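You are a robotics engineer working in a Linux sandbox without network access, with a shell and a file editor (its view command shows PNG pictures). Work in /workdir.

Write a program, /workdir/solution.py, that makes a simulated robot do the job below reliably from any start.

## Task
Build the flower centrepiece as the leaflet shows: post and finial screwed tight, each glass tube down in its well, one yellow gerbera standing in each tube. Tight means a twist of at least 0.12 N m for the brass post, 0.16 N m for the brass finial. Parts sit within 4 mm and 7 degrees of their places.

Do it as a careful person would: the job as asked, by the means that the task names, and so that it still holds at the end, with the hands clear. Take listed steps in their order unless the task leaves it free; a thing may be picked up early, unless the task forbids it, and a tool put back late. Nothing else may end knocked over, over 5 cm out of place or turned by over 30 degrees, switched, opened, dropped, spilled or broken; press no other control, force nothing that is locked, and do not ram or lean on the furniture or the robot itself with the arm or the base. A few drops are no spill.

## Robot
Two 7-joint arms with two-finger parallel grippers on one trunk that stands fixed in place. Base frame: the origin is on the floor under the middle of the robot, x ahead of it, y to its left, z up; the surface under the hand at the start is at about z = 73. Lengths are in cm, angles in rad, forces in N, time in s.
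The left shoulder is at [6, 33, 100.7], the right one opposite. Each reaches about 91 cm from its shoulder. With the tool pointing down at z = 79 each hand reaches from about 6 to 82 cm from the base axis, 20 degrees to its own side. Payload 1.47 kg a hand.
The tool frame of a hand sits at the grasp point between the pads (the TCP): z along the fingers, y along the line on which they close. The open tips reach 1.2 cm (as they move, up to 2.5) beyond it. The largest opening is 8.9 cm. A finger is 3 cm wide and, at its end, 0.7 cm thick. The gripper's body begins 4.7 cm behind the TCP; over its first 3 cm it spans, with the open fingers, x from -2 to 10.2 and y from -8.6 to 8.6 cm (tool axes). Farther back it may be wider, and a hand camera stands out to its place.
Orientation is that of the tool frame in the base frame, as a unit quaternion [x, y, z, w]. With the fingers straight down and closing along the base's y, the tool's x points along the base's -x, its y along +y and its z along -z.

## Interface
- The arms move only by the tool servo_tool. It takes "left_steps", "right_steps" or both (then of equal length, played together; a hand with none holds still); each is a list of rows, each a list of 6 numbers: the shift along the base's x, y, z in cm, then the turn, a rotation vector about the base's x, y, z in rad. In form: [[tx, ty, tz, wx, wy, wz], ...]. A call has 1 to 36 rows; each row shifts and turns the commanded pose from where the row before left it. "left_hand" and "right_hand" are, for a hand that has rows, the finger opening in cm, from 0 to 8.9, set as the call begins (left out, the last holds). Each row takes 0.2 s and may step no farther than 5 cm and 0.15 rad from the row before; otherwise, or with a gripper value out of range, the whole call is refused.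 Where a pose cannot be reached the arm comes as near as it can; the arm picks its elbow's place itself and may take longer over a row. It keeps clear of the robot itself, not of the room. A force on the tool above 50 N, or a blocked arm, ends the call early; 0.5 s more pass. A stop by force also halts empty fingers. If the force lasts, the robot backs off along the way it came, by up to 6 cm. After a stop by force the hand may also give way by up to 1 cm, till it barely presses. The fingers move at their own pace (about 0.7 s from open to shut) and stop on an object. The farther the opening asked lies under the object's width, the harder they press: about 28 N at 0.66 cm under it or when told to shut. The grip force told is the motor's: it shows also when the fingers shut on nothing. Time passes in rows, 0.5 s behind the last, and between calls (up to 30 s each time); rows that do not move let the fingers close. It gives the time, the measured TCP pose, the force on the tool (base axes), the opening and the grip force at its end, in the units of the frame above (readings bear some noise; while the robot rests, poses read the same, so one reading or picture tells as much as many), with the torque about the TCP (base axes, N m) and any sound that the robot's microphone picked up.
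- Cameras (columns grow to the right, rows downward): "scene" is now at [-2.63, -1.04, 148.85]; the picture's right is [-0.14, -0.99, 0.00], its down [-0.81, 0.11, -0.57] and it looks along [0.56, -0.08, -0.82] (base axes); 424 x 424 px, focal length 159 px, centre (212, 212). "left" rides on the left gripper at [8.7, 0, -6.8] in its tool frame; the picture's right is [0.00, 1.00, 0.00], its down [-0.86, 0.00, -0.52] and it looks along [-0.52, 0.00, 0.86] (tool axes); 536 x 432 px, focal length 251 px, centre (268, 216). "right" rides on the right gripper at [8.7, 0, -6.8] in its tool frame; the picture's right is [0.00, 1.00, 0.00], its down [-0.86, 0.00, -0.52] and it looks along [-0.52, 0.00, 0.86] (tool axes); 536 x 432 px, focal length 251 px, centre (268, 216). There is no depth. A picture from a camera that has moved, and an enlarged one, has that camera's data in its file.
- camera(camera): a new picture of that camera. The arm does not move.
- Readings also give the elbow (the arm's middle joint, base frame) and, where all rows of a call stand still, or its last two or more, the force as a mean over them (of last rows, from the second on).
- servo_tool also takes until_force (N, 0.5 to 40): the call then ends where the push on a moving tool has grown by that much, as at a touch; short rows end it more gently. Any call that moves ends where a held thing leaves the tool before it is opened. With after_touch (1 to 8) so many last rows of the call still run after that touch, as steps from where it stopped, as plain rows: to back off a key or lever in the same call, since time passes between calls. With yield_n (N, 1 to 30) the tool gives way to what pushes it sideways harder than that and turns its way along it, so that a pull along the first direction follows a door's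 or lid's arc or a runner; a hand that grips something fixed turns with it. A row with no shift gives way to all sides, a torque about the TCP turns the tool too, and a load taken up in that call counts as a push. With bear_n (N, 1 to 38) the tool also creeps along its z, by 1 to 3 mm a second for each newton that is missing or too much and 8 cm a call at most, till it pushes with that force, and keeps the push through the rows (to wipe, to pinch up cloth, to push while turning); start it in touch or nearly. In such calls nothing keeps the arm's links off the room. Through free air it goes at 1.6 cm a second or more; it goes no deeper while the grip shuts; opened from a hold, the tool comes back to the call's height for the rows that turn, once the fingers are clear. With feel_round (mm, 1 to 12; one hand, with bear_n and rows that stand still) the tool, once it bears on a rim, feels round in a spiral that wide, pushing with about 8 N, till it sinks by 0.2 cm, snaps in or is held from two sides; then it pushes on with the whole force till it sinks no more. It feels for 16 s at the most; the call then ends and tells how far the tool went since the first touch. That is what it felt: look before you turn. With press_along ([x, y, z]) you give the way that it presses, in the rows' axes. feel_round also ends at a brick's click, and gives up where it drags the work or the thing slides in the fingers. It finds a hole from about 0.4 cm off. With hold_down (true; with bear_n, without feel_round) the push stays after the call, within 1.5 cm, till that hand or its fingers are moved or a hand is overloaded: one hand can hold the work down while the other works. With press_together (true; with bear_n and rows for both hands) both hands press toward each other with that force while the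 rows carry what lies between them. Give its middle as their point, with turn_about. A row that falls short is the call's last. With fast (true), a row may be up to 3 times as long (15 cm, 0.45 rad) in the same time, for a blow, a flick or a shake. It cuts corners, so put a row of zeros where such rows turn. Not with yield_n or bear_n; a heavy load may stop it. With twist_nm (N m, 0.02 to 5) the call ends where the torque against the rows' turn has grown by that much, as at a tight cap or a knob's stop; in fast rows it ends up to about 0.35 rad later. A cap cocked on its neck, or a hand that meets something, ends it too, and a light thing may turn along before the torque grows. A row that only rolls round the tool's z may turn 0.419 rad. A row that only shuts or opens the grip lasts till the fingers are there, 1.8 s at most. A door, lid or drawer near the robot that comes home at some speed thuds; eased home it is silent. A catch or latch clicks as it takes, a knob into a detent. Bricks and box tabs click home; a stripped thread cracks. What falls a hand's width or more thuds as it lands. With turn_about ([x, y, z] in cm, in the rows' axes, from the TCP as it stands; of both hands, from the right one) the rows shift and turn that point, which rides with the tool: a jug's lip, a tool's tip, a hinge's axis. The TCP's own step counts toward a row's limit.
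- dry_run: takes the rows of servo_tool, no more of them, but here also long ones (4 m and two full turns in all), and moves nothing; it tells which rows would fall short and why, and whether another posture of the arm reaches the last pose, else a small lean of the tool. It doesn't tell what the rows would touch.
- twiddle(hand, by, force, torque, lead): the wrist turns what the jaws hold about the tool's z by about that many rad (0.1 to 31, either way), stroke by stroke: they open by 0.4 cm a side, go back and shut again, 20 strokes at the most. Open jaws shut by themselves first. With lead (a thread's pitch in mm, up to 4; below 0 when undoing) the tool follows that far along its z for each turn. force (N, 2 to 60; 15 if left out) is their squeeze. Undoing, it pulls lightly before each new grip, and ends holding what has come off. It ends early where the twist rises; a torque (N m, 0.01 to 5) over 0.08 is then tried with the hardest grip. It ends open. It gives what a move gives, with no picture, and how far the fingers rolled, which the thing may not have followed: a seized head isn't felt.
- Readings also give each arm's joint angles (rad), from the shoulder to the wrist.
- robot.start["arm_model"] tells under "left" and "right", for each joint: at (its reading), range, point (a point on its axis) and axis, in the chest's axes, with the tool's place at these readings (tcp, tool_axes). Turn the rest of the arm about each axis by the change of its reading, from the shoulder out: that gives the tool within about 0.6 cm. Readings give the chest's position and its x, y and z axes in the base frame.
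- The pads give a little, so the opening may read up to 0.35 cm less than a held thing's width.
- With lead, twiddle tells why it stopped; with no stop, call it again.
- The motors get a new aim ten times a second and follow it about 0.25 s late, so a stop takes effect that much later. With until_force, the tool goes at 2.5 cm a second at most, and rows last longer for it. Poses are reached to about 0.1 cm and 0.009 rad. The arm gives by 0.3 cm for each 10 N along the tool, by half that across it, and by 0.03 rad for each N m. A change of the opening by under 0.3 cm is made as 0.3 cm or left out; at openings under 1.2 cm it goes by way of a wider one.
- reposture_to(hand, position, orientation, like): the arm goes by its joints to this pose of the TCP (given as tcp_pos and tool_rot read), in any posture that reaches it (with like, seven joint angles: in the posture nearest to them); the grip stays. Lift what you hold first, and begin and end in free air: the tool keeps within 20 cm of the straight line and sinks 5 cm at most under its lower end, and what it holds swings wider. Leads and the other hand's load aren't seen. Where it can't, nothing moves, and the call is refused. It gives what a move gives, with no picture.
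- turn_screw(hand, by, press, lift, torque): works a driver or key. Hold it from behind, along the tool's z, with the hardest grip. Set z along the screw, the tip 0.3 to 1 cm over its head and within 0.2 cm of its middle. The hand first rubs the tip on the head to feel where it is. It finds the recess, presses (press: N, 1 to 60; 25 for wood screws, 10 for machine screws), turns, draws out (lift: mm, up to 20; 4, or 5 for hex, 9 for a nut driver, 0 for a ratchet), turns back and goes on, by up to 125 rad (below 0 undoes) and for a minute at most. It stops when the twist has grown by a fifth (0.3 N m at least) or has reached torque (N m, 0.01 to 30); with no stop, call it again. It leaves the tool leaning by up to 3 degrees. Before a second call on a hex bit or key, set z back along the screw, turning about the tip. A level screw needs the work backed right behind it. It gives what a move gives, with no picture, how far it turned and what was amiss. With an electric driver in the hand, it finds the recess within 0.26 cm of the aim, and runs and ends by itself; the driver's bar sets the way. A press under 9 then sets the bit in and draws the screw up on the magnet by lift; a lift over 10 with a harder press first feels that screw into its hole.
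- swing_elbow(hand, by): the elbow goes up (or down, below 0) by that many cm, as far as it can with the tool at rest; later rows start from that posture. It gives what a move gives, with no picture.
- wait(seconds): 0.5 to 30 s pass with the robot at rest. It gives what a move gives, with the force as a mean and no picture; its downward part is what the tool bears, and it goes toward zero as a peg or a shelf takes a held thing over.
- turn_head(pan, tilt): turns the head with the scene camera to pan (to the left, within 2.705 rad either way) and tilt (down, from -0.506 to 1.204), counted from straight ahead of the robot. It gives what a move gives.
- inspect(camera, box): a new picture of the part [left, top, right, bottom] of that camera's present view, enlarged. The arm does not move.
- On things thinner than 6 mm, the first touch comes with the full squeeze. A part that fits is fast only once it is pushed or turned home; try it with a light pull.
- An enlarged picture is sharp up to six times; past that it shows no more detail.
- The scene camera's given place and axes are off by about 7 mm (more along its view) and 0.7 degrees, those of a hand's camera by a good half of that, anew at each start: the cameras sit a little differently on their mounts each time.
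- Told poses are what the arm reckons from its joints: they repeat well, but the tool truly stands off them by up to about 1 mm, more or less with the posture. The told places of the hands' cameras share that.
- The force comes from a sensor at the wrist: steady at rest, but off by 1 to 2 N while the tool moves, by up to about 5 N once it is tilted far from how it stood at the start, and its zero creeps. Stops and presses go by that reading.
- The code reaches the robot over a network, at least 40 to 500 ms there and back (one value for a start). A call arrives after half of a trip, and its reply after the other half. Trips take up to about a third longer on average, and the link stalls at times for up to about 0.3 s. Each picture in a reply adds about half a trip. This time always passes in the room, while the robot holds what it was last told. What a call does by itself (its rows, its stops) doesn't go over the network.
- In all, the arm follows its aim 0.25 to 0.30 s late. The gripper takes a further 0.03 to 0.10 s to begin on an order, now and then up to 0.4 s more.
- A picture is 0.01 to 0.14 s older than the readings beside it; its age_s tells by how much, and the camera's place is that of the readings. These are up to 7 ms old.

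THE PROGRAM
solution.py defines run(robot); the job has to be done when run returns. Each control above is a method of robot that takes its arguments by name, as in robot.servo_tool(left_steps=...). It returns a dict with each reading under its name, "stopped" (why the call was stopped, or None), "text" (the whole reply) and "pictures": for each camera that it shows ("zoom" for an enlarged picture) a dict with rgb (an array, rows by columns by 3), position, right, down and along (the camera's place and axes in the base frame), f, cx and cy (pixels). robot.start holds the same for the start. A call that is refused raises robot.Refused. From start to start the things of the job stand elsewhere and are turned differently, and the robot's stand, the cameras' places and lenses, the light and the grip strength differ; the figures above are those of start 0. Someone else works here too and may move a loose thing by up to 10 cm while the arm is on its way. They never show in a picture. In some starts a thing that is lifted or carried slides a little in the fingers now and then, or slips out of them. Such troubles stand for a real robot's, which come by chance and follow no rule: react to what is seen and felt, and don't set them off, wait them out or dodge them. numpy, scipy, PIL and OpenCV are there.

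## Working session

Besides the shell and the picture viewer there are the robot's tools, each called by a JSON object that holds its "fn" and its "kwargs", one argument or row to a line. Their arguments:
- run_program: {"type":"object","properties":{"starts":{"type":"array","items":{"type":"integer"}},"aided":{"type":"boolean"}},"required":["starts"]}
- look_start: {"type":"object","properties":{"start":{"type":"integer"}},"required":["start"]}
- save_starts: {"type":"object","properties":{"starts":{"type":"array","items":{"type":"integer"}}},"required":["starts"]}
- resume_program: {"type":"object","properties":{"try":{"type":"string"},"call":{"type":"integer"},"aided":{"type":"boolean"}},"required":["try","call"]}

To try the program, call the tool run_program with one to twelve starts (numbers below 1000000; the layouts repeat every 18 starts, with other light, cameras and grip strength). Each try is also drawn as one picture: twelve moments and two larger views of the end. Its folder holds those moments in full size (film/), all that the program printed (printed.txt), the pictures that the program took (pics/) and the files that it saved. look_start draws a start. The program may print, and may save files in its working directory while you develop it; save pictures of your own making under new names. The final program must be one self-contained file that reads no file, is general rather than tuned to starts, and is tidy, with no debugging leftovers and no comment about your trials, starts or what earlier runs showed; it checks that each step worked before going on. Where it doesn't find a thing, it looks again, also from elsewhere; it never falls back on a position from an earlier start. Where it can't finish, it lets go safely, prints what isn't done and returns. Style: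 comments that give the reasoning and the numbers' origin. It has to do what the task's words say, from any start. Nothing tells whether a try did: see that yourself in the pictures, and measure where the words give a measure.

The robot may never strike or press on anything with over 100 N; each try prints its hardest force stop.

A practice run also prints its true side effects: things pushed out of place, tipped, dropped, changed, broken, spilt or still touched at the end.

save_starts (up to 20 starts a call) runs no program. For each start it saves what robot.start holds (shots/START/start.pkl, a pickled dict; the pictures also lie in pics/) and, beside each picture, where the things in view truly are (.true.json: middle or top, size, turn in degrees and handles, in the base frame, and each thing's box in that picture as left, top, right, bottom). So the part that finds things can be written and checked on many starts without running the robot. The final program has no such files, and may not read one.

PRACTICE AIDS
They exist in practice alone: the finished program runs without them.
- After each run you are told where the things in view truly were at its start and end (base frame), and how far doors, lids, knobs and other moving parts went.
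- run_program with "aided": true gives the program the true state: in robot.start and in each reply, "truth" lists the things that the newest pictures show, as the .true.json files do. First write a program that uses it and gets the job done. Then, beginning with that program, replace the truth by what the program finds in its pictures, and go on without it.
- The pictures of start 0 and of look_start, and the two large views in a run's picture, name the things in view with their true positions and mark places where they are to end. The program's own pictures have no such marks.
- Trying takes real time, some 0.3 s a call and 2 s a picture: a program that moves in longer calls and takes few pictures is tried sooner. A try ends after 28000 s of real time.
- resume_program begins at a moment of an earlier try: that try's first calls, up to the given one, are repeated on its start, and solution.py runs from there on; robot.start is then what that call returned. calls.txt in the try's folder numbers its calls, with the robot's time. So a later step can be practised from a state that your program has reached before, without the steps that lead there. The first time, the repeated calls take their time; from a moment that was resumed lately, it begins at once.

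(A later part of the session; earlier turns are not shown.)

```bash
cd /workdir; cat src/p0*.py src/p1*.py
```

```text
"""Build the flower centrepiece: post, holder, finial, five tubes, five flowers.

Lengths are in cm and angles in degrees unless a name says otherwise.  A pose
of a hand is [x, y, z, yaw, lean, roll]: yaw is the heading of the side that
carries the camera, lean tips the fingers from straight down toward that side,
and roll tips them to its left.  Without roll the closing line is level.
"""
import collections
import contextlib
import itertools

import cv2
import numpy as np
from scipy import ndimage
from scipy.optimize import least_squares
from scipy.spatial import KDTree
from scipy.spatial.transform import Rotation

# The parts' sizes, measured in enlarged pictures and by touch.
TABLE = 73.0
FOOT_R, FOOT_TOP, FOOT_STUD_TOP = 8.5, TABLE + 1.8, TABLE + 3.1
WELL_CIRCLE, WELL_R, WELL_BOTTOM = 6.0, 1.37, TABLE + 1.0
POST_R, POST_BODY, POST_LENGTH, STUD_R = 1.1, 5.5, 8.1, 0.3
POST_TOP = FOOT_TOP + POST_BODY
HUB_R, HUB_HEIGHT, RING_IN, RING_OUT, RING_HEIGHT = 1.5, 1.6, 1.38, 1.8, 0.85
HUB_TOP = POST_TOP + HUB_HEIGHT
FINIAL_OUTLINE = ((1.0, 0.0), (1.0, 1.1), (1.48, 1.4), (1.48, 2.3), (1.0, 2.8))  # radius, height
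FINIAL_R, FINIAL_BAND, FINIAL_HEIGHT = 1.5, 1.85, 2.8  # the band is its widest part
TUBE_R, TUBE_BORE_R, TUBE_LENGTH, TUBE_FLOOR = 1.3, 1.1, 10.0, 0.35
TUBE_TOP = WELL_BOTTOM + TUBE_LENGTH
STEM_R, STEM_LENGTH, HEAD_R, HEAD_AT, FLOWER_LENGTH = 0.3, 14.6, 3.0, 15.6, 16.4
# A stem let go upright topples and its end kicks out, till it leans by 8 degrees.
# Leant nearly onto the rim first, it keeps its end in the middle.
FLOWER_LEAN = 3.2

# The robot, from its description.
OPEN = 8.9
CAMERA_AT = np.array([8.66, 0.0, -6.775])
CAMERA_AXES = np.array([[0.0, 1.0, 0.0], [-0.856, 0.0, -0.517], [-0.517, 0.0, 0.856]])
CAMERA_TILT = 31.1  # at this lean the hand's camera looks straight down
ROW_TURN = 7.0  # a row may turn by 0.15 rad = 8.6 degrees
MAX_ROWS = 36
LINK_R = 5.5  # half the thickness of the forearm and wrist

UP = np.array([0.0, 0.0, 1.0])


class Setback(Exception):
    """A step did not work out; looking again and trying anew may mend it."""


class NoWay(Setback):
    """A hand cannot get to where it should."""


def heading(angle):
    angle = np.radians(angle)
    return np.stack([np.cos(angle), np.sin(angle), np.zeros_like(angle)], -1)


def bearing(vector):
    return float(np.degrees(np.arctan2(vector[1], vector[0])))


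def wrap(angle, period=360.0):
    return (angle + period / 2) % period - period / 2


def unit(vector):
    return vector / np.linalg.norm(vector, axis=-1, keepdims=True)


def at_height(point, z):
    return np.array([point[0], point[1], z])


def apart(a, b):
    """Distance in the plan view."""
    return float(np.hypot(a[0] - b[0], a[1] - b[1]))


def pose_at(point, yaw, lean=0.0, roll=0.0):
    return np.array([*point, yaw, lean, roll], float)


def shifted(pose, shift):
    return pose + np.r_[shift, 0.0, 0.0, 0.0]


def turned_by(pose, yaw):
    return pose + [0.0, 0.0, 0.0, yaw, 0.0, 0.0]


def tool_axes(yaw, lean, roll=0.0):
    """The tool's x, y and z axes as columns."""
    angles = np.radians([yaw, lean, roll])
    (cy, cl, cr), (sy, sl, sr) = np.cos(angles), np.sin(angles)
    return (np.array([[cy, -sy * cr, sy * sr], [sy, cy * cr, -cy * sr], [0.0, sr, cr]])
            @ np.array([[cl, 0.0, sl], [0.0, -1.0, 0.0], [sl, 0.0, -cl]]))


def pose_of(point, axes):
    x, y, z = axes.T
    return pose_at(point, wrap(bearing(y) + 90), *np.degrees([np.arctan2(x[2], -z[2]), -np.arcsin(y[2])]))


def tilting(axis):
    """The matrix of the least turn that takes the vertical into this axis."""
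    return Rotation.from_rotvec(np.cross(UP, axis) / np.sinc(np.arccos(min(axis[2], 1.0)) / np.pi)).as_matrix()


def tipped(pose, pivot, axis):
    """The pose turned about a point by as much as the axis is from upright."""
    turn = tilting(axis)
    return pose_of(pivot + turn @ (pose[:3] - pivot), turn @ tool_axes(*pose[3:]))


def fingers(pose):
    """The direction in which the fingers point."""
    return tool_axes(*pose[3:])[:, 2]


def alike(pose, other):
    return np.linalg.norm(pose[:3] - other[:3]) < 2.0 and np.abs(wrap(pose[3:] - other[3:])).max() < 8.0


def between(start, end, step, turn=ROW_TURN):
    """Poses from just after start to end, at most step and turn apart."""
    change = end - start
    count = max(np.linalg.norm(change[:3]) / step, np.linalg.norm(change[3:]) / turn, 1.0)
    return list(np.linspace(start, end, int(np.ceil(count)) + 1)[1:])


def tip_length(gap):
    """How far the finger tips reach past the TCP; they swing back as they open."""
    return float(np.interp(gap, [0.0, 3.0, 4.5, 7.0, OPEN], [2.5, 2.47, 2.35, 1.85, 1.2]))


def hand_boxes(gap):
    """The hand as boxes [x0, x1, y0, y1, z0, z1] in the tool frame.

    The sizes come from pictures that one hand took of the other.  The first
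    two boxes are the pads.
    """
    tip, half = tip_length(gap), gap / 2
    wide = float(np.interp(gap, [0.0, 4.5, OPEN], [5.4, 7.2, 8.6]))
    boxes = []
    for x, y0, y1, z0, z1 in ((1.6, half, half + 0.7, tip - 3.8, tip),
                              (1.2, half, half + 1.3, tip - 4.3, tip - 0.8),
                              (1.7, half, half + 2.4, tip - 6.0, tip - 3.8),
                              (1.9, half, (half + 2.4 + wide) / 2, -8.0, tip - 4.8),
                              (2.0, half, wide, -9.0, tip - 5.9)):
        boxes += [[-x, x, y0, y1, z0, z1], [-x, x, -y1, -y0, z0, z1]]
    boxes += [[-2.4, 2.4, -5.3, 5.3, -9.0, -4.7],  # body
              [-3.8, 3.8, -5.3, 5.3, -20.0, -9.0],  # body and flange
              [-5.8, -3.0, -1.8, 1.8, -12.3, -8.0],  # plug
              [7.6, 10.7, -1.4, 1.4, -10.0, -6.5],  # camera
              [3.0, 9.0, -1.0, 1.0, -13.3, -8.5]]  # its stalk
    return np.array(boxes)


def hand_corners(pose, gap):
    corners = hand_boxes(gap)[:, list(itertools.product((0, 1), (2, 3), (4, 5)))].reshape(-1, 3)
    return pose[:3] + corners @ tool_axes(*pose[3:]).T

class Chain:
    """An arm's kinematics, to foresee what the servo makes of a path."""

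    def __init__(self, start, side):
        model = start["arm_model"][side]
        chest, origin = np.array(start["chest axes"]).T, np.array(start["chest position"])
        self.zero, self.limits = np.array(model["at"]), np.array(model["range"])
        self.points = np.array(model["point"]) @ chest.T + origin
        self.axes = unit(np.array(model["axis"]) @ chest.T)
        self.tcp = chest @ model["tcp"] + origin
        self.tool = chest @ np.array(model["tool_axes"]).T
        self.cross = np.cross(np.eye(3)[None], self.axes[:, None])

    def forward(self, joints):
        """TCP, tool axes, and a point on and the direction of each joint's axis."""
        turn = (joints - self.zero)[:, None, None]
        steps = np.eye(3) + np.sin(turn) * self.cross + (1 - np.cos(turn)) * (self.cross @ self.cross)
        rot, shift, points, axes = np.eye(3), np.zeros(3), [], []
        for step, point, axis in zip(steps, self.points, self.axes):
            points.append(rot @ point + shift)
            axes.append(rot @ axis)
            rot = rot @ step
            shift = points[-1] - rot @ point
        return rot @ self.tcp + shift, rot @ self.tool, np.array(points), np.array(axes)

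    def links(self, joints):
        """Points along the middle of the forearm and the wrist."""
        _, tool, points, axes = self.forward(joints)
        wrist, flange = points[4], points[6]
        forearm = axes[4] * np.sign(axes[4] @ (wrist - points[3]))
        return np.r_[wrist - np.arange(0.0, 31.0, 5.0)[:, None] * forearm, flange - np.array([[4.0], [9.0]]) * tool[:, 2]]

    def follow(self, joints, poses):
        """The joints at each of these closely spaced poses, or None if one is out of reach.

        The servo takes the least joint motion, which damped least squares
        imitates.  Paths near a joint's limit or a stretched arm are turned
        down, since there the servo swings the elbow or falls short.
        """
        track = []
        for pose in poses:
            want, before = tool_axes(*pose[3:]), joints
            for _ in range(4):
                tcp, tool, points, axes = self.forward(joints)
                spin = want @ tool.T
                error = np.r_[(pose[:3] - tcp) / 100, (spin - spin.T)[[2, 0, 1], [1, 2, 0]] / 2]
                if np.abs(error).max() < 2e-3:
                    break
                jacobian = np.r_[np.cross(axes, tcp - points).T / 100, axes.T]
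                joints = joints + jacobian.T @ np.linalg.solve(jacobian @ jacobian.T + 1e-4 * np.eye(6), error)
            else:
                return None
            room = np.minimum(joints - self.limits[:, 0], self.limits[:, 1] - joints)
            if room.min() < 0.12 or np.abs(joints - before).max() > 0.6:
                return None
            track.append(joints)
        return track


class Arm:
    """One arm with its gripper and camera."""

    def __init__(self, robot, side):
        self.robot, self.side = robot, side
        self.chain = Chain(robot.start, side)
        self.shoulder = self.chain.points[0]
        self.load = None
        self.update(robot.start)
        self.rebase()
        self.goal, self.shunned = self.pose, []
        self.mount = np.zeros(6)  # the camera's true shift and turn on its mount
        self.white = np.ones(3, np.float32)  # its colour cast
        # The told camera place carries a small offset of its own against the told TCP.
        picture = robot.start["pictures"][side]
        self.offset = picture["position"] - (self.tcp + self.axes @ CAMERA_AT)
        self.picture_size = np.array(picture["rgb"].shape[1::-1])
        self.focal = picture["f"]

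    def update(self, reply):
        self.tcp = np.array(reply[self.side + "_tcp_pos"])
        self.axes = Rotation.from_quat(reply[self.side + "_tool_rot"]).as_matrix()
        self.joints = np.array(reply[self.side + "_joint angles"])
        self.force = np.array(reply[self.side + "_force"])
        self.torque = np.array(reply[self.side + "_torque"])
        self.gap = reply[self.side + "_finger_gap"]
        return reply

    def measured(self):
        return pose_of(self.tcp, self.axes)

    def rebase(self):
        """Take the measured pose as the commanded one, as the robot does after a stop."""
        self.pose, self.aim_axes = self.measured(), self.axes

    def unwrapped(self, pose):
        """The same pose, with its yaw written within half a turn of the present one."""
        return np.r_[pose[:3], self.pose[3] + wrap(pose[3] - self.pose[3]), pose[4:]]

    def nearest(self, goals):
        """The pose of that (cost, pose, label) goal to which the hand has the least to turn."""
        if not goals:
            raise Setback(f"the {self.side} hand has no room at its goal")
        return min((self.unwrapped(pose) for _, pose, _ in goals), key=lambda pose: abs(pose[3] - self.pose[3]))

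    def surface(self):
        """Points on the hand, the forearm and the column under the shoulder, for the other arm to keep clear of."""
        ball = np.r_[np.eye(3), -np.eye(3), unit(np.array(list(itertools.product((-1.0, 1.0), repeat=3))))]
        links = self.chain.links(self.joints)[:, None] + (LINK_R + 1.5) * ball
        hand = hand_corners(self.pose, self.gap)[:, None] + 1.5 * ball[:6]
        column = self.shoulder + np.arange(-24.0, 9.0, 4.0)[:, None, None] * UP + 12.0 * heading(np.arange(0, 360, 20))
        return np.concatenate([points.reshape(-1, 3) for points in (links, hand, column)])

    def holds(self):
        return self.gap > max(2 * self.load.thing.radius - 0.5, self.load.thing.radius)

    def check_load(self):
        if not self.holds():
            raise Setback(f"the {self.load.thing.name} slipped out of the fingers")

    def servo(self, rows, opening=None, **options):
        options[self.side + "_steps"] = [[float(value) for value in row] for row in rows]
        if opening is not None:
            options[self.side + "_hand"] = float(opening)
        return self.update(self.robot.servo_tool(**options))

    def move(self, goal, step=4.0, opening=None, **options):
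        """Go straight to a pose.  Returns why the move was stopped, or None."""
        poses = between(self.pose, goal, step)
        for first in range(0, len(poses), MAX_ROWS):
            rows = []
            for pose in poses[first:first + MAX_ROWS]:
                axes = tool_axes(*pose[3:])
                rows.append([*(pose - self.pose)[:3], *Rotation.from_matrix(axes @ self.aim_axes.T).as_rotvec()])
                self.pose, self.aim_axes = pose, axes
            stopped = self.servo(rows, opening, **options)["stopped"]
            if stopped:
                self.rebase()
                return stopped
        return None

    def go(self, goal, **options):
        """A move that is meant to meet nothing."""
        stopped = self.move(goal, **options)
        if self.load:
            self.check_load()
        if stopped or np.linalg.norm(self.pose[:3] - self.tcp) > 1.5:
            self.give_up(stopped or "it fell short")

    def give_up(self, reason):
        """Note that the hand's goal could not be reached, so that the next attempt prefers another."""
        self.rebase()
        self.shunned.append(self.goal)
        raise Setback(f"the {self.side} hand did not get to its goal ({reason})")

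    def rise(self, by):
        self.go(shifted(self.pose, by * UP), step=2.0)

    def rest(self, seconds=0.5):
        self.update(self.robot.wait(seconds=seconds))

    def settle(self):
        """Trim away what is left between the aim and the measured pose."""
        for _ in range(3):
            shift = self.pose[:3] - self.tcp
            turn = Rotation.from_matrix(self.aim_axes @ self.axes.T).as_rotvec()
            if np.linalg.norm(shift) > 1.5 or np.linalg.norm(turn) > 0.1:
                self.give_up("it fell short")
            if np.linalg.norm(shift[:2]) < 0.05 and np.linalg.norm(turn) < 0.006:
                return
            self.servo([[*shift, *turn], [0] * 6, [0] * 6])

    def grip(self, opening):
        self.servo([[0] * 6], opening)
        return self.gap

    def photo(self, target=None, radius=None):
        """A picture from the hand's camera: all of its view, or enlarged around a point."""
        self.rest()
        if target is None:
            return View(self.robot.camera(camera=self.side)["pictures"][self.side], self)
        x, y, depth = CAMERA_AXES @ (self.axes.T @ (target - self.tcp) - CAMERA_AT) - self.mount[:3]
        size = self.picture_size
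        half = size / 2 * np.clip(2 * self.focal * radius / max(depth, 1.0) / size[1], 1 / 6, 1.0)
        middle = np.clip(size / 2 + self.focal * np.array([x, y]) / max(depth, 1.0), half, size - half)
        box = [int(value) for value in np.r_[middle - half, middle + half]]
        return View(self.robot.inspect(camera=self.side, box=box)["pictures"]["zoom"], self)


def viewpoint(target, distance, yaw, lean=CAMERA_TILT):
    """The pose at which the hand's camera has the target in the middle of its picture."""
    return pose_at(target - tool_axes(yaw, lean) @ (CAMERA_AT + distance * CAMERA_AXES[2]), yaw, lean)
```

```bash
cd /workdir; cat src/p6*.py
```

```text
# A grip: the point at a height on the thing's axis lies at a depth past the TCP, and by the offset toward the
# camera.  The turn is the hand's yaw, counted from the axis if the thing lies.  The fingers come down at the opening.
Grip = collections.namedtuple("Grip", "height depth turn lean roll opening offset", defaults=[0.0])

MARGIN = 0.35  # the least room that the hand keeps; close looks place things to about 0.1 cm
AMPLE = 1.5  # more room than this is no gain


def opening_for(part):
    return 2 * part.radius + 2.0


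def grip_pose(thing, grip):
    if thing.upright:
        axes = tilting(thing.axis) @ tool_axes(grip.turn, grip.lean)
    else:
        roll = Rotation.from_rotvec(np.radians(grip.roll) * thing.axis).as_matrix()
        axes = roll @ tool_axes(grip.turn + bearing(thing.axis), grip.lean)
    return pose_of(thing.at(grip.height) - axes @ [grip.offset, 0.0, grip.depth], axes)


def hand_room(pose, gap, obstacles):
    """How far the hand stays from the obstacles, and all but its finger tips from the table."""
    local = (obstacles - pose[:3]) @ tool_axes(*pose[3:])
    boxes = hand_boxes(gap)
    low, high = boxes[:, 0::2], boxes[:, 1::2]
    local = local[((local > low.min(0) - AMPLE) & (local < high.max(0) + AMPLE)).all(1)][:, None]
    room = np.linalg.norm(np.maximum(np.maximum(low - local, local - high), 0), axis=-1).min(initial=AMPLE)
    above = hand_corners(pose, gap)[:, 2] - TABLE
    return min(room, above[32:].min()) if above.min() > 0.05 else 0.0


class Load:
    """A thing as it sits in the fingers, which centre it between them."""

    def __init__(self, thing, pose, grip):
        axes = tool_axes(*pose[3:])
        self.thing, self.taken_at, self.grip = thing, pose, grip
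        self.base = (thing.base - pose[:3]) @ axes * [1, 0, 1]
        self.axis = unit(thing.axis @ axes * [1, 0, 1])
        self.points = (thing.surface() - pose[:3]) @ axes
        if isinstance(thing, Holder):
            self.spoke = (thing.rings(0.0)[0] - thing.base) @ axes

    def surface(self, pose):
        return pose[:3] + self.points @ tool_axes(*pose[3:]).T

    def at(self, pose):
        """The thing where it is with the hand at this pose."""
        axes = tool_axes(*pose[3:])
        if isinstance(self.thing, Holder):
            axis = axes @ self.axis
            return Holder(pose[:3] + axes @ self.base, bearing(axes @ self.spoke @ tilting(axis)), axis)
        return type(self.thing)(pose[:3] + axes @ self.base, axes @ self.axis)

    def standing(self, base, yaw):
        """The pose of the hand at which the thing stands upright on this point."""
        lean = np.degrees(np.arctan2(self.axis[0], -self.axis[2]))
        return pose_at(base - tool_axes(yaw, lean) @ self.base, wrap(yaw), lean)

    def lying(self, laid):
        """The pose of the hand, its closing line level, at which the thing lies like this one."""
        side = np.sign(self.axis[0])  # whether its top end points toward the camera
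        yaw = bearing(side * laid.axis)
        lean = np.degrees(np.arctan(self.axis[2] / self.axis[0]) + side * np.arcsin(laid.axis[2]))
        return pose_at(laid.base - tool_axes(yaw, lean) @ self.base, yaw, lean)


class Scene:
    """What stands where, and how a hand gets about in it."""

    def __init__(self):
        self.foot = None
        self.loose = []  # the parts that lie about
        self.stacked = 0  # how many of post, holder and finial are on the foot
        self.fast = 0  # how many of them are screwed or clamped tight
        self.tubes, self.flowers = set(), set()  # the wells that hold one
        self.clutter = np.zeros((0, 3))  # points on everything else
        self.bare = np.zeros((0, 3))  # points on the bare table

    def of_kind(self, kind):
        return [thing for thing in self.loose if isinstance(thing, kind)]

    def built(self):
        """The centrepiece as far as it is built."""
        foot = self.foot
        if foot is None:
            return []
        stack = [Post(at_height(foot.base, FOOT_TOP)), self.stacked > 1 and foot.holder(),
                 Finial(at_height(foot.base, HUB_TOP))]
        return ([foot] + stack[:self.stacked] + [foot.tube(index) for index in self.tubes]
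                + [foot.flower(index) for index in self.flowers])

    def obstacles(self, without=()):
        things = [thing for thing in self.loose + self.built() if thing not in without]
        return np.concatenate([self.clutter] + [thing.surface() for thing in things])

    def ceiling(self):
        """The height above which neither a part nor the centrepiece is in the way."""
        return 2.0 + (WELL_BOTTOM + TUBE_FLOOR + FLOWER_LENGTH if self.flowers else HUB_TOP + FINIAL_HEIGHT)

    def way(self, arm, goal, gap, obstacles, load=None, start=None):
        """A way to a pose: straight up, across above everything, and straight down.

        start is a pose with its joints, if not the present ones.  Returns the
        three waypoints and the joints at the last, or None if there is no way.
        """
        start, joints = start or (arm.pose, arm.joints)
        tree = KDTree(obstacles) if len(obstacles) else None
        turn = wrap(goal[3] - start[3])
        for turn in (turn, turn - np.copysign(360.0, turn)):  # the short way round may run the wrist to its stop
            goal = np.r_[goal[:3], start[3] + turn, goal[4:]]
            sweep = [start] + between(start, goal, np.inf, 30.0)
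            hang = max(pose[2] - hand_corners(pose, gap)[:, 2].min() for pose in sweep)
            if load:
                hang = max([hang] + [pose[2] - load.surface(pose)[:, 2].min() for pose in sweep])
            for level in self.ceiling() + hang + np.array([0.0, 12.0]):
                up, over = (shifted(pose, max(level - pose[2], 0.0) * UP) for pose in (start, goal))
                across, down = between(up, over, 2.5, 4.0), between(over, goal, 2.0)
                track = arm.chain.follow(joints, between(start, up, 2.5) + across + down)
                if track is None:
                    break
                if any(hand_room(pose, gap, obstacles) < MARGIN for pose in down):
                    return None
                links = np.concatenate([arm.chain.links(joints) for joints in track[::2] + track[-1:]])
                if links[:, 2].min() < TABLE + LINK_R + 1.0 or (tree and tree.query(links)[0].min() < LINK_R + 1.0):
                    break
                if all(hand_room(pose, gap, obstacles) > 1.0
                       and not (load and tree and tree.query(load.surface(pose))[0].min() < 1.0) for pose in across):
                    return [up, over, goal], track[-1]
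        return None

    def ways(self, arm, goals, gap, obstacles, load=None, start=None, tries=20):
        """The ways to those of the (cost, pose, label) goals that have one, roomiest and cheapest first."""
        rooms = [hand_room(pose, gap, obstacles) for _, pose, _ in goals]
        ranked = sorted((cost - rooms[index] + 3.0 * sum(alike(pose, other) for other in arm.shunned), index)
                        for index, (cost, pose, _) in enumerate(goals) if rooms[index] > MARGIN)
        for _, index in ranked[:tries]:
            _, pose, label = goals[index]
            way = self.way(arm, pose, gap, obstacles, load, start)
            if way:
                yield way[0], way[1], label

    def choose_grip(self, arm, thing, grips, places, obstacles):
        """The best of the (cost, grip) pairs with which the thing can be taken and brought to one of its places."""
        opening = opening_for(thing)
        goals = [(cost, grip_pose(thing, grip), grip) for cost, grip in grips]
        for way, joints, grip in self.ways(arm, goals, opening, obstacles, tries=60):
            load = Load(thing, way[-1], grip)
            if next(self.ways(arm, places(load), opening, obstacles, load, (way[-1], joints)), None):
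                return grip
        return None

    def way_out(self, arm, obstacles):
        """The shift, often none, after which the load can rise with the least brushing against other things."""
        tree, points = KDTree(obstacles), arm.load.surface(arm.pose)

        def brushes(shift):
            path = np.r_[np.linspace(0.0 * shift, shift, 21)[1:], shift + np.arange(1.0, 20.0, 0.5)[:, None] * UP]
            return (tree.query(points + path[:, None], distance_upper_bound=0.5)[0] < 0.5).sum()

        if not brushes(UP):
            return np.zeros(3)
        shifts = [far * heading(way) + rise * UP for far in (0.0, 2.0, 4.0, 8.0, 12.0)
                  for way in np.arange(0.0, 360.0, 30.0 if far else 360.0) for rise in (0.5, 2.0, 5.0)]
        for shift in sorted(shifts, key=lambda shift: brushes(shift) + np.linalg.norm(shift[:2])):
            path = between(arm.pose, shifted(arm.pose, shift), 1.0)
            if arm.chain.follow(arm.joints, path) and all(hand_room(pose, arm.gap, obstacles) > MARGIN for pose in path):
                return shift
        return np.zeros(3)

    def spots(self, arms, without, least):
        """(Cost, point) pairs of bare places with at least this much room: open and handy ones are cheap."""
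        room = KDTree(self.obstacles([without])[:, :2]).query(self.bare[:, :2])[0]
        cost = np.where(room > least, 0.15 * np.maximum(10.0 - room, 0), np.inf)
        for arm in arms:  # a hand works best 35 to 55 cm from its shoulder
            reach = np.linalg.norm(self.bare[:, :2] - arm.shoulder[:2], axis=1)
            cost += 0.06 * np.maximum(np.abs(reach - 45.0) - 10.0, 0)
        cost += 0.005 * np.linalg.norm(self.bare - without.middle, axis=1)
        spots = []
        while np.isfinite(cost.min(initial=np.inf)) and len(spots) < 12:
            spots.append((cost.min(), self.bare[cost.argmin()]))
            cost[np.linalg.norm(self.bare - spots[-1][1], axis=1) < 4.0] = np.inf
        return spots


def low_grip(thing, height, turn, lean, offset=0.0, clear=0.25):
    """A grip on a fallen thing, as deep as leaves the tips' lower edge just clear of what it lies on."""
    cos, sin = np.cos(np.radians(lean)), np.sin(np.radians(lean))
    room = thing.at(height)[2] - thing.lowest() - clear - 1.6 * abs(sin) - offset * sin
    return Grip(height, 2.45 - room / cos, turn, lean, 0.0, opening_for(thing), offset)


def fallen_finial_grips(finial, to_stand):
    """Grips on its band with a corner of the pads, from which the hand can turn it upright, or else level."""
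    rise = (90.0 if to_stand else 0.0) - np.degrees(np.arcsin(finial.axis[2]))
    on_its_head = finial.axis[2] < -0.9
    grips = []
    for turn in np.arange(0.0, 360.0, 30.0) if on_its_head else (0.0, 180.0):
        for lean in np.arange(-35.0, 66.0, 5.0):
            # Near the table the camera bounds the lean one way, and the wrist the other.
            ends = [lean + rise, lean - rise] if on_its_head else [lean + rise * np.cos(np.radians(turn))]
            offset = -0.55 if lean > 0 else 0.7 if on_its_head else 0.15
            grips += [(max(abs(lean - 10), abs(end - 10)) / 40, low_grip(finial, FINIAL_BAND, turn, lean, offset))
                      for end in ends if -38.0 < end < 63.0]
    return grips


def stem_grips(flower, to_stand):
    """Grips on a flower's stem: for planting it, or else any that gets hold of it.  Tilts are toward its head."""
    rise, grips = np.degrees(np.arcsin(flower.axis[2])), []
    if to_stand:
        # The stem is best held above the part that goes into the tube.  The more the hand leans over the
        # head, the lower it must hold the stem to clear the petals, and the farther the flower has to slide.
        holds = [(0.0, 11.9, 18.0), (0.1, 12.1, 9.0), (0.2, 12.3, 0.0), (1.0, 11.0, 27.0), (1.4, 10.0, 34.0)]
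        holds += [(cost, height, tilt) for cost, height in ((1.5, 10.0), (2.0, 8.5)) for tilt in (0.0, 9.0, 18.0, 27.0)]
        rolls = (0.0, -12.0, 12.0, -22.0, 22.0)
    else:
        holds = [(abs(height - 11.0) / 8 + abs(tilt) / 60, height, tilt) for height in (11.0, 8.5, 6.0, 4.0, 2.5)
                 for tilt in (-65.0, -50.0, -35.0, -20.0, 0.0, 15.0, 30.0) if height + tilt / 15 < 12.5]
        rolls = (0.0, -22.0, 22.0, -45.0, 45.0, -90.0, 90.0)
    for (cost, height, tilt), turn, roll in itertools.product(holds, (0.0, 180.0), rolls):
        lean = tilt - rise if turn else rise - tilt
        grip = Grip(height, 1.6, turn, lean, roll, opening_for(flower))
        if not to_stand and flower.at(height)[2] < TABLE + 2.0 and abs(lean) < 70.0:
            # Close to the table, only the lower corner of the pads gets round the stem.
            grip = low_grip(flower, height, turn, lean, -np.clip(lean / 20, -1.0, 1.0))._replace(roll=roll)
        lean, roll = grip_pose(flower, grip)[4:]
        if -45.0 < lean < 85.0 and abs(roll) < 46.0:
            grips.append((cost + abs(roll) / 30 + turn / 400, grip))
    return grips


def grips_for(thing, to_stand=False):
    """The (cost, grip) pairs that suit a thing as it stands or lies."""
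    opening = opening_for(thing)
    if isinstance(thing, Flower):
        return stem_grips(thing, to_stand)
    if thing.upright:
        # The finger tips end a little above what lies round the part once it is in its place.
        tips = {"post": 3.0, "holder": RING_HEIGHT + 0.2, "finial": 1.1, "tube": TUBE_LENGTH - 2.4}[thing.name]
        leans = (0.0, 6.0) if isinstance(thing, Holder) else (0.0, 10.0, 20.0, 30.0)
        return [(abs(turn) / 400 + lean / 25, Grip(tips + 1.6 * np.sin(np.radians(lean)), 2.45, turn, lean, 0.0, opening))
                for turn in np.arange(-165.0, 166.0, 15.0) for lean in leans]
    if isinstance(thing, Finial):
        return fallen_finial_grips(thing, to_stand)
    if to_stand:
        # The hand leans over the top end, so that it leans as far the other way once the thing stands.
        heights = (3.0, 2.2) if isinstance(thing, Post) else (6.5, 5.0)
        choices = [(cost + index / 5, height, turn, lean) for index, height in enumerate(heights)
                   for cost, turn, lean in ((0.0, 180.0, 45.0), (0.1, 180.0, 55.0), (0.2, 180.0, 35.0), (0.5, 180.0, 65.0),
                                            (0.5, 0.0, -35.0), (0.6, 0.0, -25.0), (0.8, 0.0, -15.0))]
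    else:
        middle = POST_BODY / 2 if isinstance(thing, Post) else thing.length / 2
        choices = [(abs(lean) / 60 + abs(shift) / 5, middle + shift + np.cos(np.radians(turn)) * lean / 30, turn, lean)
                   for turn in (0.0, 180.0) for lean in (0.0, 15.0, -15.0, 30.0, 45.0) for shift in (0.0, -1.2, 1.2)]
    return [(cost + extra, low_grip(thing, *choice, clear=clear))
            for cost, *choice in choices for extra, clear in ((0.0, 0.25), (2.0, 0.55))]
```

```bash
cd /workdir; cat src/p7*.py
```

```text
HOME = {"left": (40.0, 39.6, 108.0), "right": (40.0, -39.6, 108.0)}  # high over the table's two ends
HOME_JOINTS = [0.0, -0.5, 0.0, 1.9, 0.0, 1.2, 0.0]  # elbow up, every joint far from its stops
SURVEY_X = (36.0, 53.0, 70.0)
SURVEY_Y = {"right": (-52.0, -33.0, -14.0), "left": (43.0, 24.0, 5.0)}
SURVEY_HEIGHT = 39.0  # keeps the finger tips above the leaflet


class Worker:
    """The two arms in the scene: getting about, looking, taking and setting down."""

    def __init__(self, robot):
        self.robot, self.scene = robot, Scene()
        self.left, self.right = Arm(robot, "left"), Arm(robot, "right")
        self.calibrated = False
        self.table = None  # its tones
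        self.surveys = 0

    def home(self, arm):
        if apart(arm.pose, HOME[arm.side]) < 0.5 and arm.pose[2] > HOME[arm.side][2] - 0.5:
            return
        arm.move(shifted(arm.pose, max(HOME[arm.side][2] - arm.pose[2], 0.0) * UP))
        arm.update(self.robot.reposture_to(hand=arm.side, position=list(HOME[arm.side]), like=HOME_JOINTS,
                                         orientation=list(Rotation.from_matrix(tool_axes(0, 0)).as_quat())))
        arm.rebase()

    def obstacles(self, arm, without=()):
        other = self.left if arm is self.right else self.right
        return np.concatenate([self.scene.obstacles(without), other.surface()])

    def travel(self, arm, goals, opening=None, without=(), legs=3):
        """Go to the best of the (cost, pose, label) goals, or with two legs to above it; returns its pose and label."""
        gap = arm.load.grip.opening if arm.load else opening or arm.gap
        for _ in range(2):
            for way, _, label in self.scene.ways(arm, goals, gap, self.obstacles(arm, without), arm.load):
                arm.goal = way[-1]
                for leg, pose in enumerate(way[:legs]):
                    if np.abs(pose - arm.pose).max() > 0.01:
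                        arm.go(pose, step=3.0 if arm.load else 4.0, opening=opening if leg else None)
                return way[-1], label
            self.home(arm)  # its posture may be what stands in the way
        raise NoWay(f"the {arm.side} hand finds no clear way")

    def look(self, arm, target, radius, leans=(CAMERA_TILT,), yaws=None):
        """An enlarged picture of a point, by default from above, and with nothing in the line of sight if that can be."""
        if yaws is None:
            yaws, leans = bearing(target - arm.shoulder) + np.array([0.0, -35.0, 35.0, -70.0, 70.0]), (*leans, 42.0)
        others, goals = self.scene.obstacles(), []
        tree = KDTree(others[np.linalg.norm(others - target, axis=1) > 4.0])
        for (rank, lean), yaw, back in itertools.product(enumerate(leans), yaws, (0.0, 6.0)):
            distance = max(22.0, 2.9 * radius) + back
            ray = target - np.arange(4.0, distance)[:, None] * (tool_axes(yaw, lean) @ CAMERA_AXES[2])
            cost = rank + abs(wrap(yaw - yaws[0], 180.0)) / 90 + back / 5 + 0.9 * (tree.query(ray)[0].min() < 1.3)
            goals.append((cost, viewpoint(target, distance, yaw, lean), None))
        self.travel(arm, goals, OPEN)
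        return arm.photo(target, radius)

    def overview(self, arm):
        """Pictures of this hand's half of the table.  Each new survey takes them from other places."""
        shift = [0.0, -5.0, 4.0][self.surveys % 3]
        views = []
        for column, y in enumerate(SURVEY_Y[arm.side]):
            for x in SURVEY_X[::(-1) ** column]:
                pose = viewpoint(np.array([x - abs(shift) / 2, y + shift, TABLE]), SURVEY_HEIGHT, 0.0)
                if arm.chain.follow(arm.joints, between(arm.pose, pose, 3.0)):
                    arm.go(pose, opening=OPEN)
                    views.append(arm.photo())
        self.home(arm)
        return views

    def calibrate(self, arm, views, viewpoints, foot_known):
        """Find how the camera sits on its mount: it must show the same foot from every side."""
        foot = self.scene.foot
        top = at_height(foot.base, FOOT_TOP)
        views = [view for view in views if view.arm is arm and view.steepness(*top) > 0.8 and view.shows(top)]
        for distance, yaw, lean in viewpoints:
            with contextlib.suppress(Setback):  # not every place is within reach
                self.travel(arm, [(0.0, viewpoint(top, distance, yaw, lean), None)], OPEN)
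                views.append(arm.photo(top, FOOT_R + 1.5))
        self.home(arm)
        # The mount is off by about 0.4 cm and 0.4 degrees.
        spread = np.r_[np.array(foot.freedom()) * (0.02 if foot_known else 1.0), [0.6] * 3, [0.012] * 3]
        values, shares = fit(views, lambda trial: foot.varied(trial).shape(), np.zeros(len(spread)), spread,
                             (1.6, 0.8, 0.4, 0.2, 0.15), calibrate=True)
        note("calibrate", arm.side, len(views), values.round(3), shares.mean(1).round(2))
        if len(views) < 2 or shares.mean(1).min() < 0.3:
            arm.mount = np.zeros(6)
            raise Setback(f"the {arm.side} camera's pictures of the foot do not agree")
        self.scene.foot = foot.varied(values)
        marble = np.nanmedian(np.concatenate([view.read(view.smooth() - QUIET, circle(top, 3.2)) for view in views]), axis=0)
        arm.white = (arm.white * marble / marble.mean()).astype(np.float32)

    def survey(self):
        """Look over the whole table and note where everything is."""
        scene = self.scene
        views = self.overview(self.right) + self.overview(self.left)
        self.surveys += 1
        if self.calibrated:
            self.follow_foot(views)
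        else:
            # Till they are calibrated, the two cameras may disagree by over a centimetre.
            scene.foot = (find_foot([view for view in views if view.arm is self.right])
                          or find_foot([view for view in views if view.arm is self.left]))
            if scene.foot is None:
                raise Setback("the foot is not to be seen")
            self.calibrate(self.right, views, ((40, 0, 31), (26, 0, 31), (27, 80, 0), (27, -80, 0), (27, 0, 0)), False)
            toward = bearing(scene.foot.base - self.left.shoulder)
            self.calibrate(self.left, views, ((38, toward, 40), (27, toward, 40), (28, toward + 30, 55), (26, toward - 40, 45),
                                              (27, toward, 15)), True)
            self.calibrated = True
            ring = circle(scene.foot.base, FOOT_R + 2.5)
            self.table = np.nanmedian(np.concatenate([view.read(view.tones(), ring) for view in best_views(views, scene.foot.base)]), axis=0)

        volume = Volume(views, self.table)
        flowers = find_flowers(views, volume, scene.foot)
        brass = find_brass(views, volume, flowers, scene.foot)
        holder = find_holder(views, scene.foot) if scene.fast < 3 else None
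        if holder and apart(holder.base, scene.foot.base) < 0.5 and abs(holder.base[2] - POST_TOP) < 0.4:
            scene.stacked, scene.foot.twist = max(scene.stacked, 2), wrap(holder.angle - scene.foot.angle, 72.0)
            holder = None
        parts = [brass.get("post"), holder, brass.get("finial")]
        # A part that lies about has come off the stack.
        scene.stacked = next((index for index in range(scene.fast, scene.stacked) if parts[index]), scene.stacked)
        if scene.stacked < 2:
            scene.foot.twist = None
        scene.loose = flowers + [thing for thing in parts[scene.stacked:] if thing]
        if scene.fast == 3:
            self.see_wells(views)
        standing = [tube for tube, _ in find_standing_tubes(views) if self.is_free(tube)]
        missing = 5 - len(scene.tubes)
        self.map_clutter(volume, standing[:missing])
        for tube in standing[:missing + 2]:
            if len(scene.of_kind(Tube)) < missing:
                self.confirm(tube)
        if len(scene.of_kind(Tube)) < missing:
            for tube in [tube for tube, _ in find_lying_tubes(views, self.table) if self.is_free(tube)][:missing + 2]:
                if len(scene.of_kind(Tube)) < missing:
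                    self.confirm(tube)
        self.map_clutter(volume)
        note("survey", [(thing.name, thing.middle.round(1), thing.upright) for thing in scene.loose])

    def follow_foot(self, views):
        """Find the foot again in a survey's pictures, keeping the wells' numbers."""
        foot = self.scene.foot
        found = find_foot(views) if self.scene.stacked < 2 else find_foot(views, POST_TOP + RING_HEIGHT, RING_OUT)
        if found:  # flowers may hide too much of it
            foot = Foot(found.base, foot.angle + wrap(found.angle - foot.angle, 72.0), foot.twist)
        self.scene.foot = refine(foot, best_views(views, foot.base))[0]

    def see_wells(self, views):
        """Find which tubes hold a flower, and whether a well that was thought empty holds a tube."""
        scene = self.scene
        scene.flowers = {well for well in scene.tubes if has_flower(scene.foot.tube(well), views)}
        for well in set(range(5)) - scene.tubes:
            # Only from the side does a tube's rim stand clear of the holder's ring.
            scene.tubes.add(well)
            self.see_tube(well, self.look(self.right, *scene.foot.tube(well).sight(), leans=(0.0, 60.0)))

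    def see_tube(self, well, view):
        """Check that a tube is down in this well.  One that stands too high counts as loose, to be put in anew."""
        place = self.scene.foot.tube(well)
        tube, shares = refine(place, [view])
        note("tube in well", well, (tube.at(TUBE_LENGTH) - place.at(TUBE_LENGTH)).round(2), shares.round(2))
        if shares.mean() < 0.5 or tube.base[2] > WELL_BOTTOM + 0.45:
            self.scene.tubes.remove(well)
            if shares.mean() >= 0.5:
                self.scene.loose.append(tube)

    def is_free(self, tube):
        """Whether no known thing takes up the place of this supposed tube."""
        points = np.concatenate([thing.surface() for thing in self.scene.loose + self.scene.built()])
        inside = np.linspace(tube.at(1.0), tube.at(TUBE_LENGTH - 1.0), 9)
        if tube.upright:  # from above, the holder's rings and the wells look much like a tube's rim
            return (apart(tube.base, self.scene.foot.base) > FOOT_R
                    and KDTree(points[:, :2]).query(tube.base[:2])[0] > 1.0
                    and all(apart(tube.base, ring) > RING_OUT for holder in self.scene.of_kind(Holder) for ring in holder.rings(0.0)))
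        return KDTree(points).query(inside)[0].min() > 0.9

    def confirm(self, tube):
        """Take a supposed tube into the scene if close looks bear it out."""
        arm = self.left if tube.middle[1] > 15.0 else self.right
        try:
            view = self.look(arm, *tube.sight())
        except NoWay:
            return
        # The survey tells little of where along its axis a lying tube is.
        slides = (0.0,) if tube.upright else (0.0, -1.0, 1.0, -2.0, 2.0)
        tube, share = best_fit([Tube(tube.at(slide), tube.axis) for slide in slides], [view])
        note("confirm", tube.base.round(2), tube.upright, round(share, 2))
        if tube.upright:
            if share > 0.7:  # a tube's rim matches by 0.85 and more, a socket of the stand by 0.5
                self.scene.loose.append(tube)
        elif share > 0.4:
            ends = [tube, tube.end_for_end()]
            scores = [self.see_end(arm, one) for one in ends]
            note("ends", tube.middle.round(1), tube.axis.round(2), scores)
            if np.ptp(scores) > 0.35:
                self.scene.loose.append(ends[int(np.argmax(scores))])

    def see_end(self, arm, tube):
        """How open a lying tube's top end looks; undecided if the camera does not get there."""
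        yaws = bearing(tube.axis) + np.array([0.0, -20.0, 20.0])
        for yaws, leans in ((yaws, (-12.0, -2.0)), (yaws + 180.0, (72.0,))):
            with contextlib.suppress(NoWay):
                return openness(tube, self.look(arm, tube.at(TUBE_LENGTH), 3.0, leans, yaws))
        return 0.0

    def examine(self, finial):
        """Find from above and from the side which way up the finial is."""
        views = [self.look(self.right, *finial.sight(), leans) for leans in ((CAMERA_TILT,), (0.0, 60.0))]
        found, share = best_fit(finial_attitudes(at_height(finial.middle, finial.lowest())), views)
        note("examine", found.middle.round(2), found.axis.round(2), round(share, 2))
        if share < 0.5:
            raise Setback("the finial is not where it was")
        self.scene.loose[self.scene.loose.index(finial)] = found

    def map_clutter(self, volume, others=()):
        scene, plan = self.scene, volume.plan
        bare, heights = volume.ground(scene.loose + scene.built() + list(others))
        heights = ndimage.maximum_filter(heights, 2)
        points = np.dstack([plan.x, plan.y, TABLE + heights])[::3, ::3]
        scene.clutter = points[heights[::3, ::3] > 0]
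        inner = ndimage.distance_transform_edt(ndimage.binary_closing(bare, iterations=2)) * plan.cell
        scene.bare = points[(inner[::3, ::3] > 3.5) & (heights[::3, ::3] == 0)]

    def see(self, thing, views):
        """Bring the scene up to date with the newest of these pictures of a loose thing."""
        found = refine(thing, views, (0.8, 0.4, 0.2, 0.12), stereo=thing.propped and len(views) > 1)[0]
        shares = refine(found, views[-1:], (0.15,))[1]
        note("see", thing.name, found.base.round(2), found.axis.round(3), getattr(found, "angle", ""), shares.round(2))
        if max(shares[0], shares.mean()) < 0.35:  # the fingers may hide all but a part of its main outline
            views[-1].arm.shunned.append(views[-1].arm.goal)
            raise Setback(f"the {thing.name} is not where it was")
        self.scene.loose[self.scene.loose.index(thing)] = found
        return found

    def see_foot(self, arm, view=None):
        foot = self.scene.foot
        view = view or arm.photo(at_height(foot.base, FOOT_TOP + 2.0), FOOT_R + 2.5)
        found, shares = refine(foot, [view], (0.8, 0.4, 0.2, 0.12))
        note("foot", found.base.round(2), round(found.angle, 1), found.twist, shares.round(2))
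        if np.sort(shares)[-4:].mean() < 0.4:  # the hand's load and the tubes hide many of the edges
            raise Setback("the foot is not where it was")
        self.scene.foot = found
        return view

    def take(self, arm, thing, places, to_stand=False):
        """Take a thing so that it can be brought to one of its places.  Returns False if no grip allows that."""
        scene = self.scene
        if not grips_for(thing, to_stand):
            return False
        target, radius = thing.sight()
        try:
            views = [self.look(arm, target, radius, (CAMERA_TILT,) if thing.upright else (13.0, CAMERA_TILT))]
        except NoWay:
            return False
        thing = self.see(thing, views)
        for _ in range(2):
            grip = scene.choose_grip(arm, thing, grips_for(thing, to_stand), places, self.obstacles(arm, [thing]))
            if grip:
                break
            self.home(arm)
        else:
            return False
        note("grip", thing.name, np.round(grip, 2))

        # Look once more from just above it: it may have been moved while the hand came.
        pose, _ = self.travel(arm, [(0.0, grip_pose(thing, grip), None)], grip.opening, [thing], legs=2)
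        rise = max(4.0, thing.surface()[:, 2].max() + 1.5 - hand_corners(pose, grip.opening)[:, 2].min())
        arm.go(shifted(pose, rise * UP), opening=grip.opening)
        thing = self.see(thing, views + [arm.photo(target, radius)])
        pose = arm.unwrapped(grip_pose(thing, grip))
        arm.go(shifted(pose, (rise - 1.0) * UP))
        arm.go(shifted(pose, 0.8 * UP), until_force=6.0)
        arm.settle()
        arm.go(pose, step=0.4, until_force=6.0)
        gap = arm.grip(0.0)
        note("gripped", gap, arm.tcp - pose[:3], arm.force)
        if not -0.45 < gap - 2 * thing.radius < 0.2:
            arm.grip(grip.opening)
            raise Setback(f"the fingers did not close on the {thing.name}")
        scene.loose.remove(thing)
        arm.load = Load(thing, arm.measured(), grip)
        shift = scene.way_out(arm, self.obstacles(arm))
        if shift.any():
            note("way out", shift.round(1))
            arm.go(shifted(arm.pose, shift), step=1.0, until_force=8.0)
        return True

    def let_go(self, arm):
        opening, arm.load = arm.load.grip.opening, None
        arm.grip(opening)

    def set_down(self, arm, goals):
        """Lower the load on the table at the best of these goals, till it touches."""
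        pose, _ = self.travel(arm, goals, legs=2)
        arm.go(shifted(pose, 3.0 * UP))
        stopped = arm.move(shifted(pose, -1.5 * UP), step=0.4, until_force=3.0)
        note("set down", stopped, arm.tcp - pose[:3], arm.force)
        arm.check_load()
        thing = arm.load.at(pose)
        self.let_go(arm)
        self.scene.loose.append(thing)
        arm.rise(6.0)

    def standing_places(self, arm, load):
        return [(cost + abs(yaw) / 300, load.standing(spot, yaw), None)
                for cost, spot in self.scene.spots([arm], load.thing, 4.0) for yaw in np.arange(-160.0, 161.0, 20.0)]

    def resting_places(self, arm, load):
        """Poses that put the load on a bare spot just as it stood or lay when it was taken."""
        middle = at_height(load.thing.middle, load.thing.lowest())
        return [(cost, shifted(load.taken_at, spot - middle), None) for cost, spot in self.scene.spots([arm], load.thing, 8.0)]

    def shift(self, arm, thing, places, to_stand=False):
        """Move a thing to another place on the table; returns False if it can't be taken."""
        if not self.take(arm, thing, places, to_stand):
            return False
        self.set_down(arm, places(arm.load))
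        return True

    def stand(self, arm, thing):
        """Stand a thing upright on an open spot."""
        return self.shift(arm, thing, lambda load: self.standing_places(arm, load), not thing.upright)

    def lay_open(self, arm, thing, taker, places):
        """Lay a thing where the taker's hand has the room to take it and bring it upright to one of its places."""
        scene = self.scene
        self.home(self.left)
        self.home(self.right)
        obstacles = self.obstacles(taker, [thing])
        near_things, near_bare = KDTree(obstacles), KDTree(scene.bare[:, :2])

        def suits(laid):
            points = laid.surface()
            if near_things.query(points)[0].min() < 1.5 or near_bare.query(points[:, :2])[0].max() > 3.5:
                return False
            grips = [(cost, grip) for cost, grip in grips_for(laid, True)
                     if hand_room(grip_pose(laid, grip), grip.opening, obstacles) > 2 * MARGIN]
            return grips and scene.choose_grip(taker, laid, grips, places, obstacles)

        spots = scene.spots([arm, taker], thing, 4.0)
        choices = ((cost, spot, bearing(taker.shoulder - spot) + turn) for turn in (-70, 70, -35, 35, 0, -110, 110, -150, 150)
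                   for cost, spot in spots)
        # A round thing rolls a little when it is let go, so the choice has to hold to either side.
        choices = [(cost, thing.lying(spot, way)) for cost, spot, way in itertools.islice(
            (one for one in choices if all(suits(thing.lying(one[1], one[2] + off)) for off in (-10.0, 10.0))), 16)]
        note("lay open", arm.side, [(laid.middle.round(0), round(bearing(laid.axis))) for _, laid in choices])
        return bool(choices) and self.shift(arm, thing, lambda load: [(cost, load.lying(laid), None) for cost, laid in choices])

    def in_order(self, kind):
        """The loose things of a kind, those nearest the foot first: they would be the most in the way later."""
        foot = self.scene.foot
        things = self.scene.of_kind(kind)
        if not things:
            raise Setback(f"no loose {kind.name} is to be seen")
        if kind is Flower:  # what counts is the room beyond the head, which the camera needs
            return sorted(things, key=lambda flower: apart(flower.at(HEAD_AT + 5.0), foot.base))
        return sorted(things, key=lambda thing: (not thing.upright, apart(thing.base, foot.base)))

    def make_ready(self, arm, index, places):
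        """Do one thing that helps to take this loose part: stand it up, lay it open, or move a tube out of the way."""
        loose = self.scene.loose  # a close look replaces the part in this list

        def on_the_spot(load):
            return [(0.0, load.standing(at_height(load.thing.middle, TABLE), yaw), None) for yaw in range(0, 360, 30)]

        if isinstance(loose[index], Flower):
            if any(self.lay_open(helper, loose[index], arm, places) for helper in (self.left, self.right)):
                return True
        elif not loose[index].upright:
            if self.stand(arm, loose[index]) or any(self.lay_open(helper, loose[index], arm, on_the_spot)
                                                    for helper in (self.right, self.left)):
                return True
        middle = loose[index].middle
        near = [tube for tube in self.scene.of_kind(Tube) if tube.upright and 0.0 < apart(tube.base, middle) < 14.0]
        return any(self.stand(arm, tube) for tube in sorted(near, key=lambda tube: apart(tube.base, middle)))

    def fetch(self, arm, kind, places):
        """Take a part for one of its places, first making it ready for that if need be."""
        for _ in range(8):
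            if kind is Finial:
                self.examine(self.in_order(kind)[0])
            order = [self.scene.loose.index(thing) for thing in self.in_order(kind)]
            for index in order:
                thing = self.scene.loose[index]
                if (thing.upright or kind is Flower) and self.take(arm, thing, places, kind is Flower):
                    return
                if kind is Flower and self.make_ready(arm, index, places):  # each planted one leaves less room
                    break
            else:
                if kind is Flower or not any(self.make_ready(arm, index, places) for index in reversed(order)):
                    break
        raise Setback(f"there is no room to take the {kind.name}")
```

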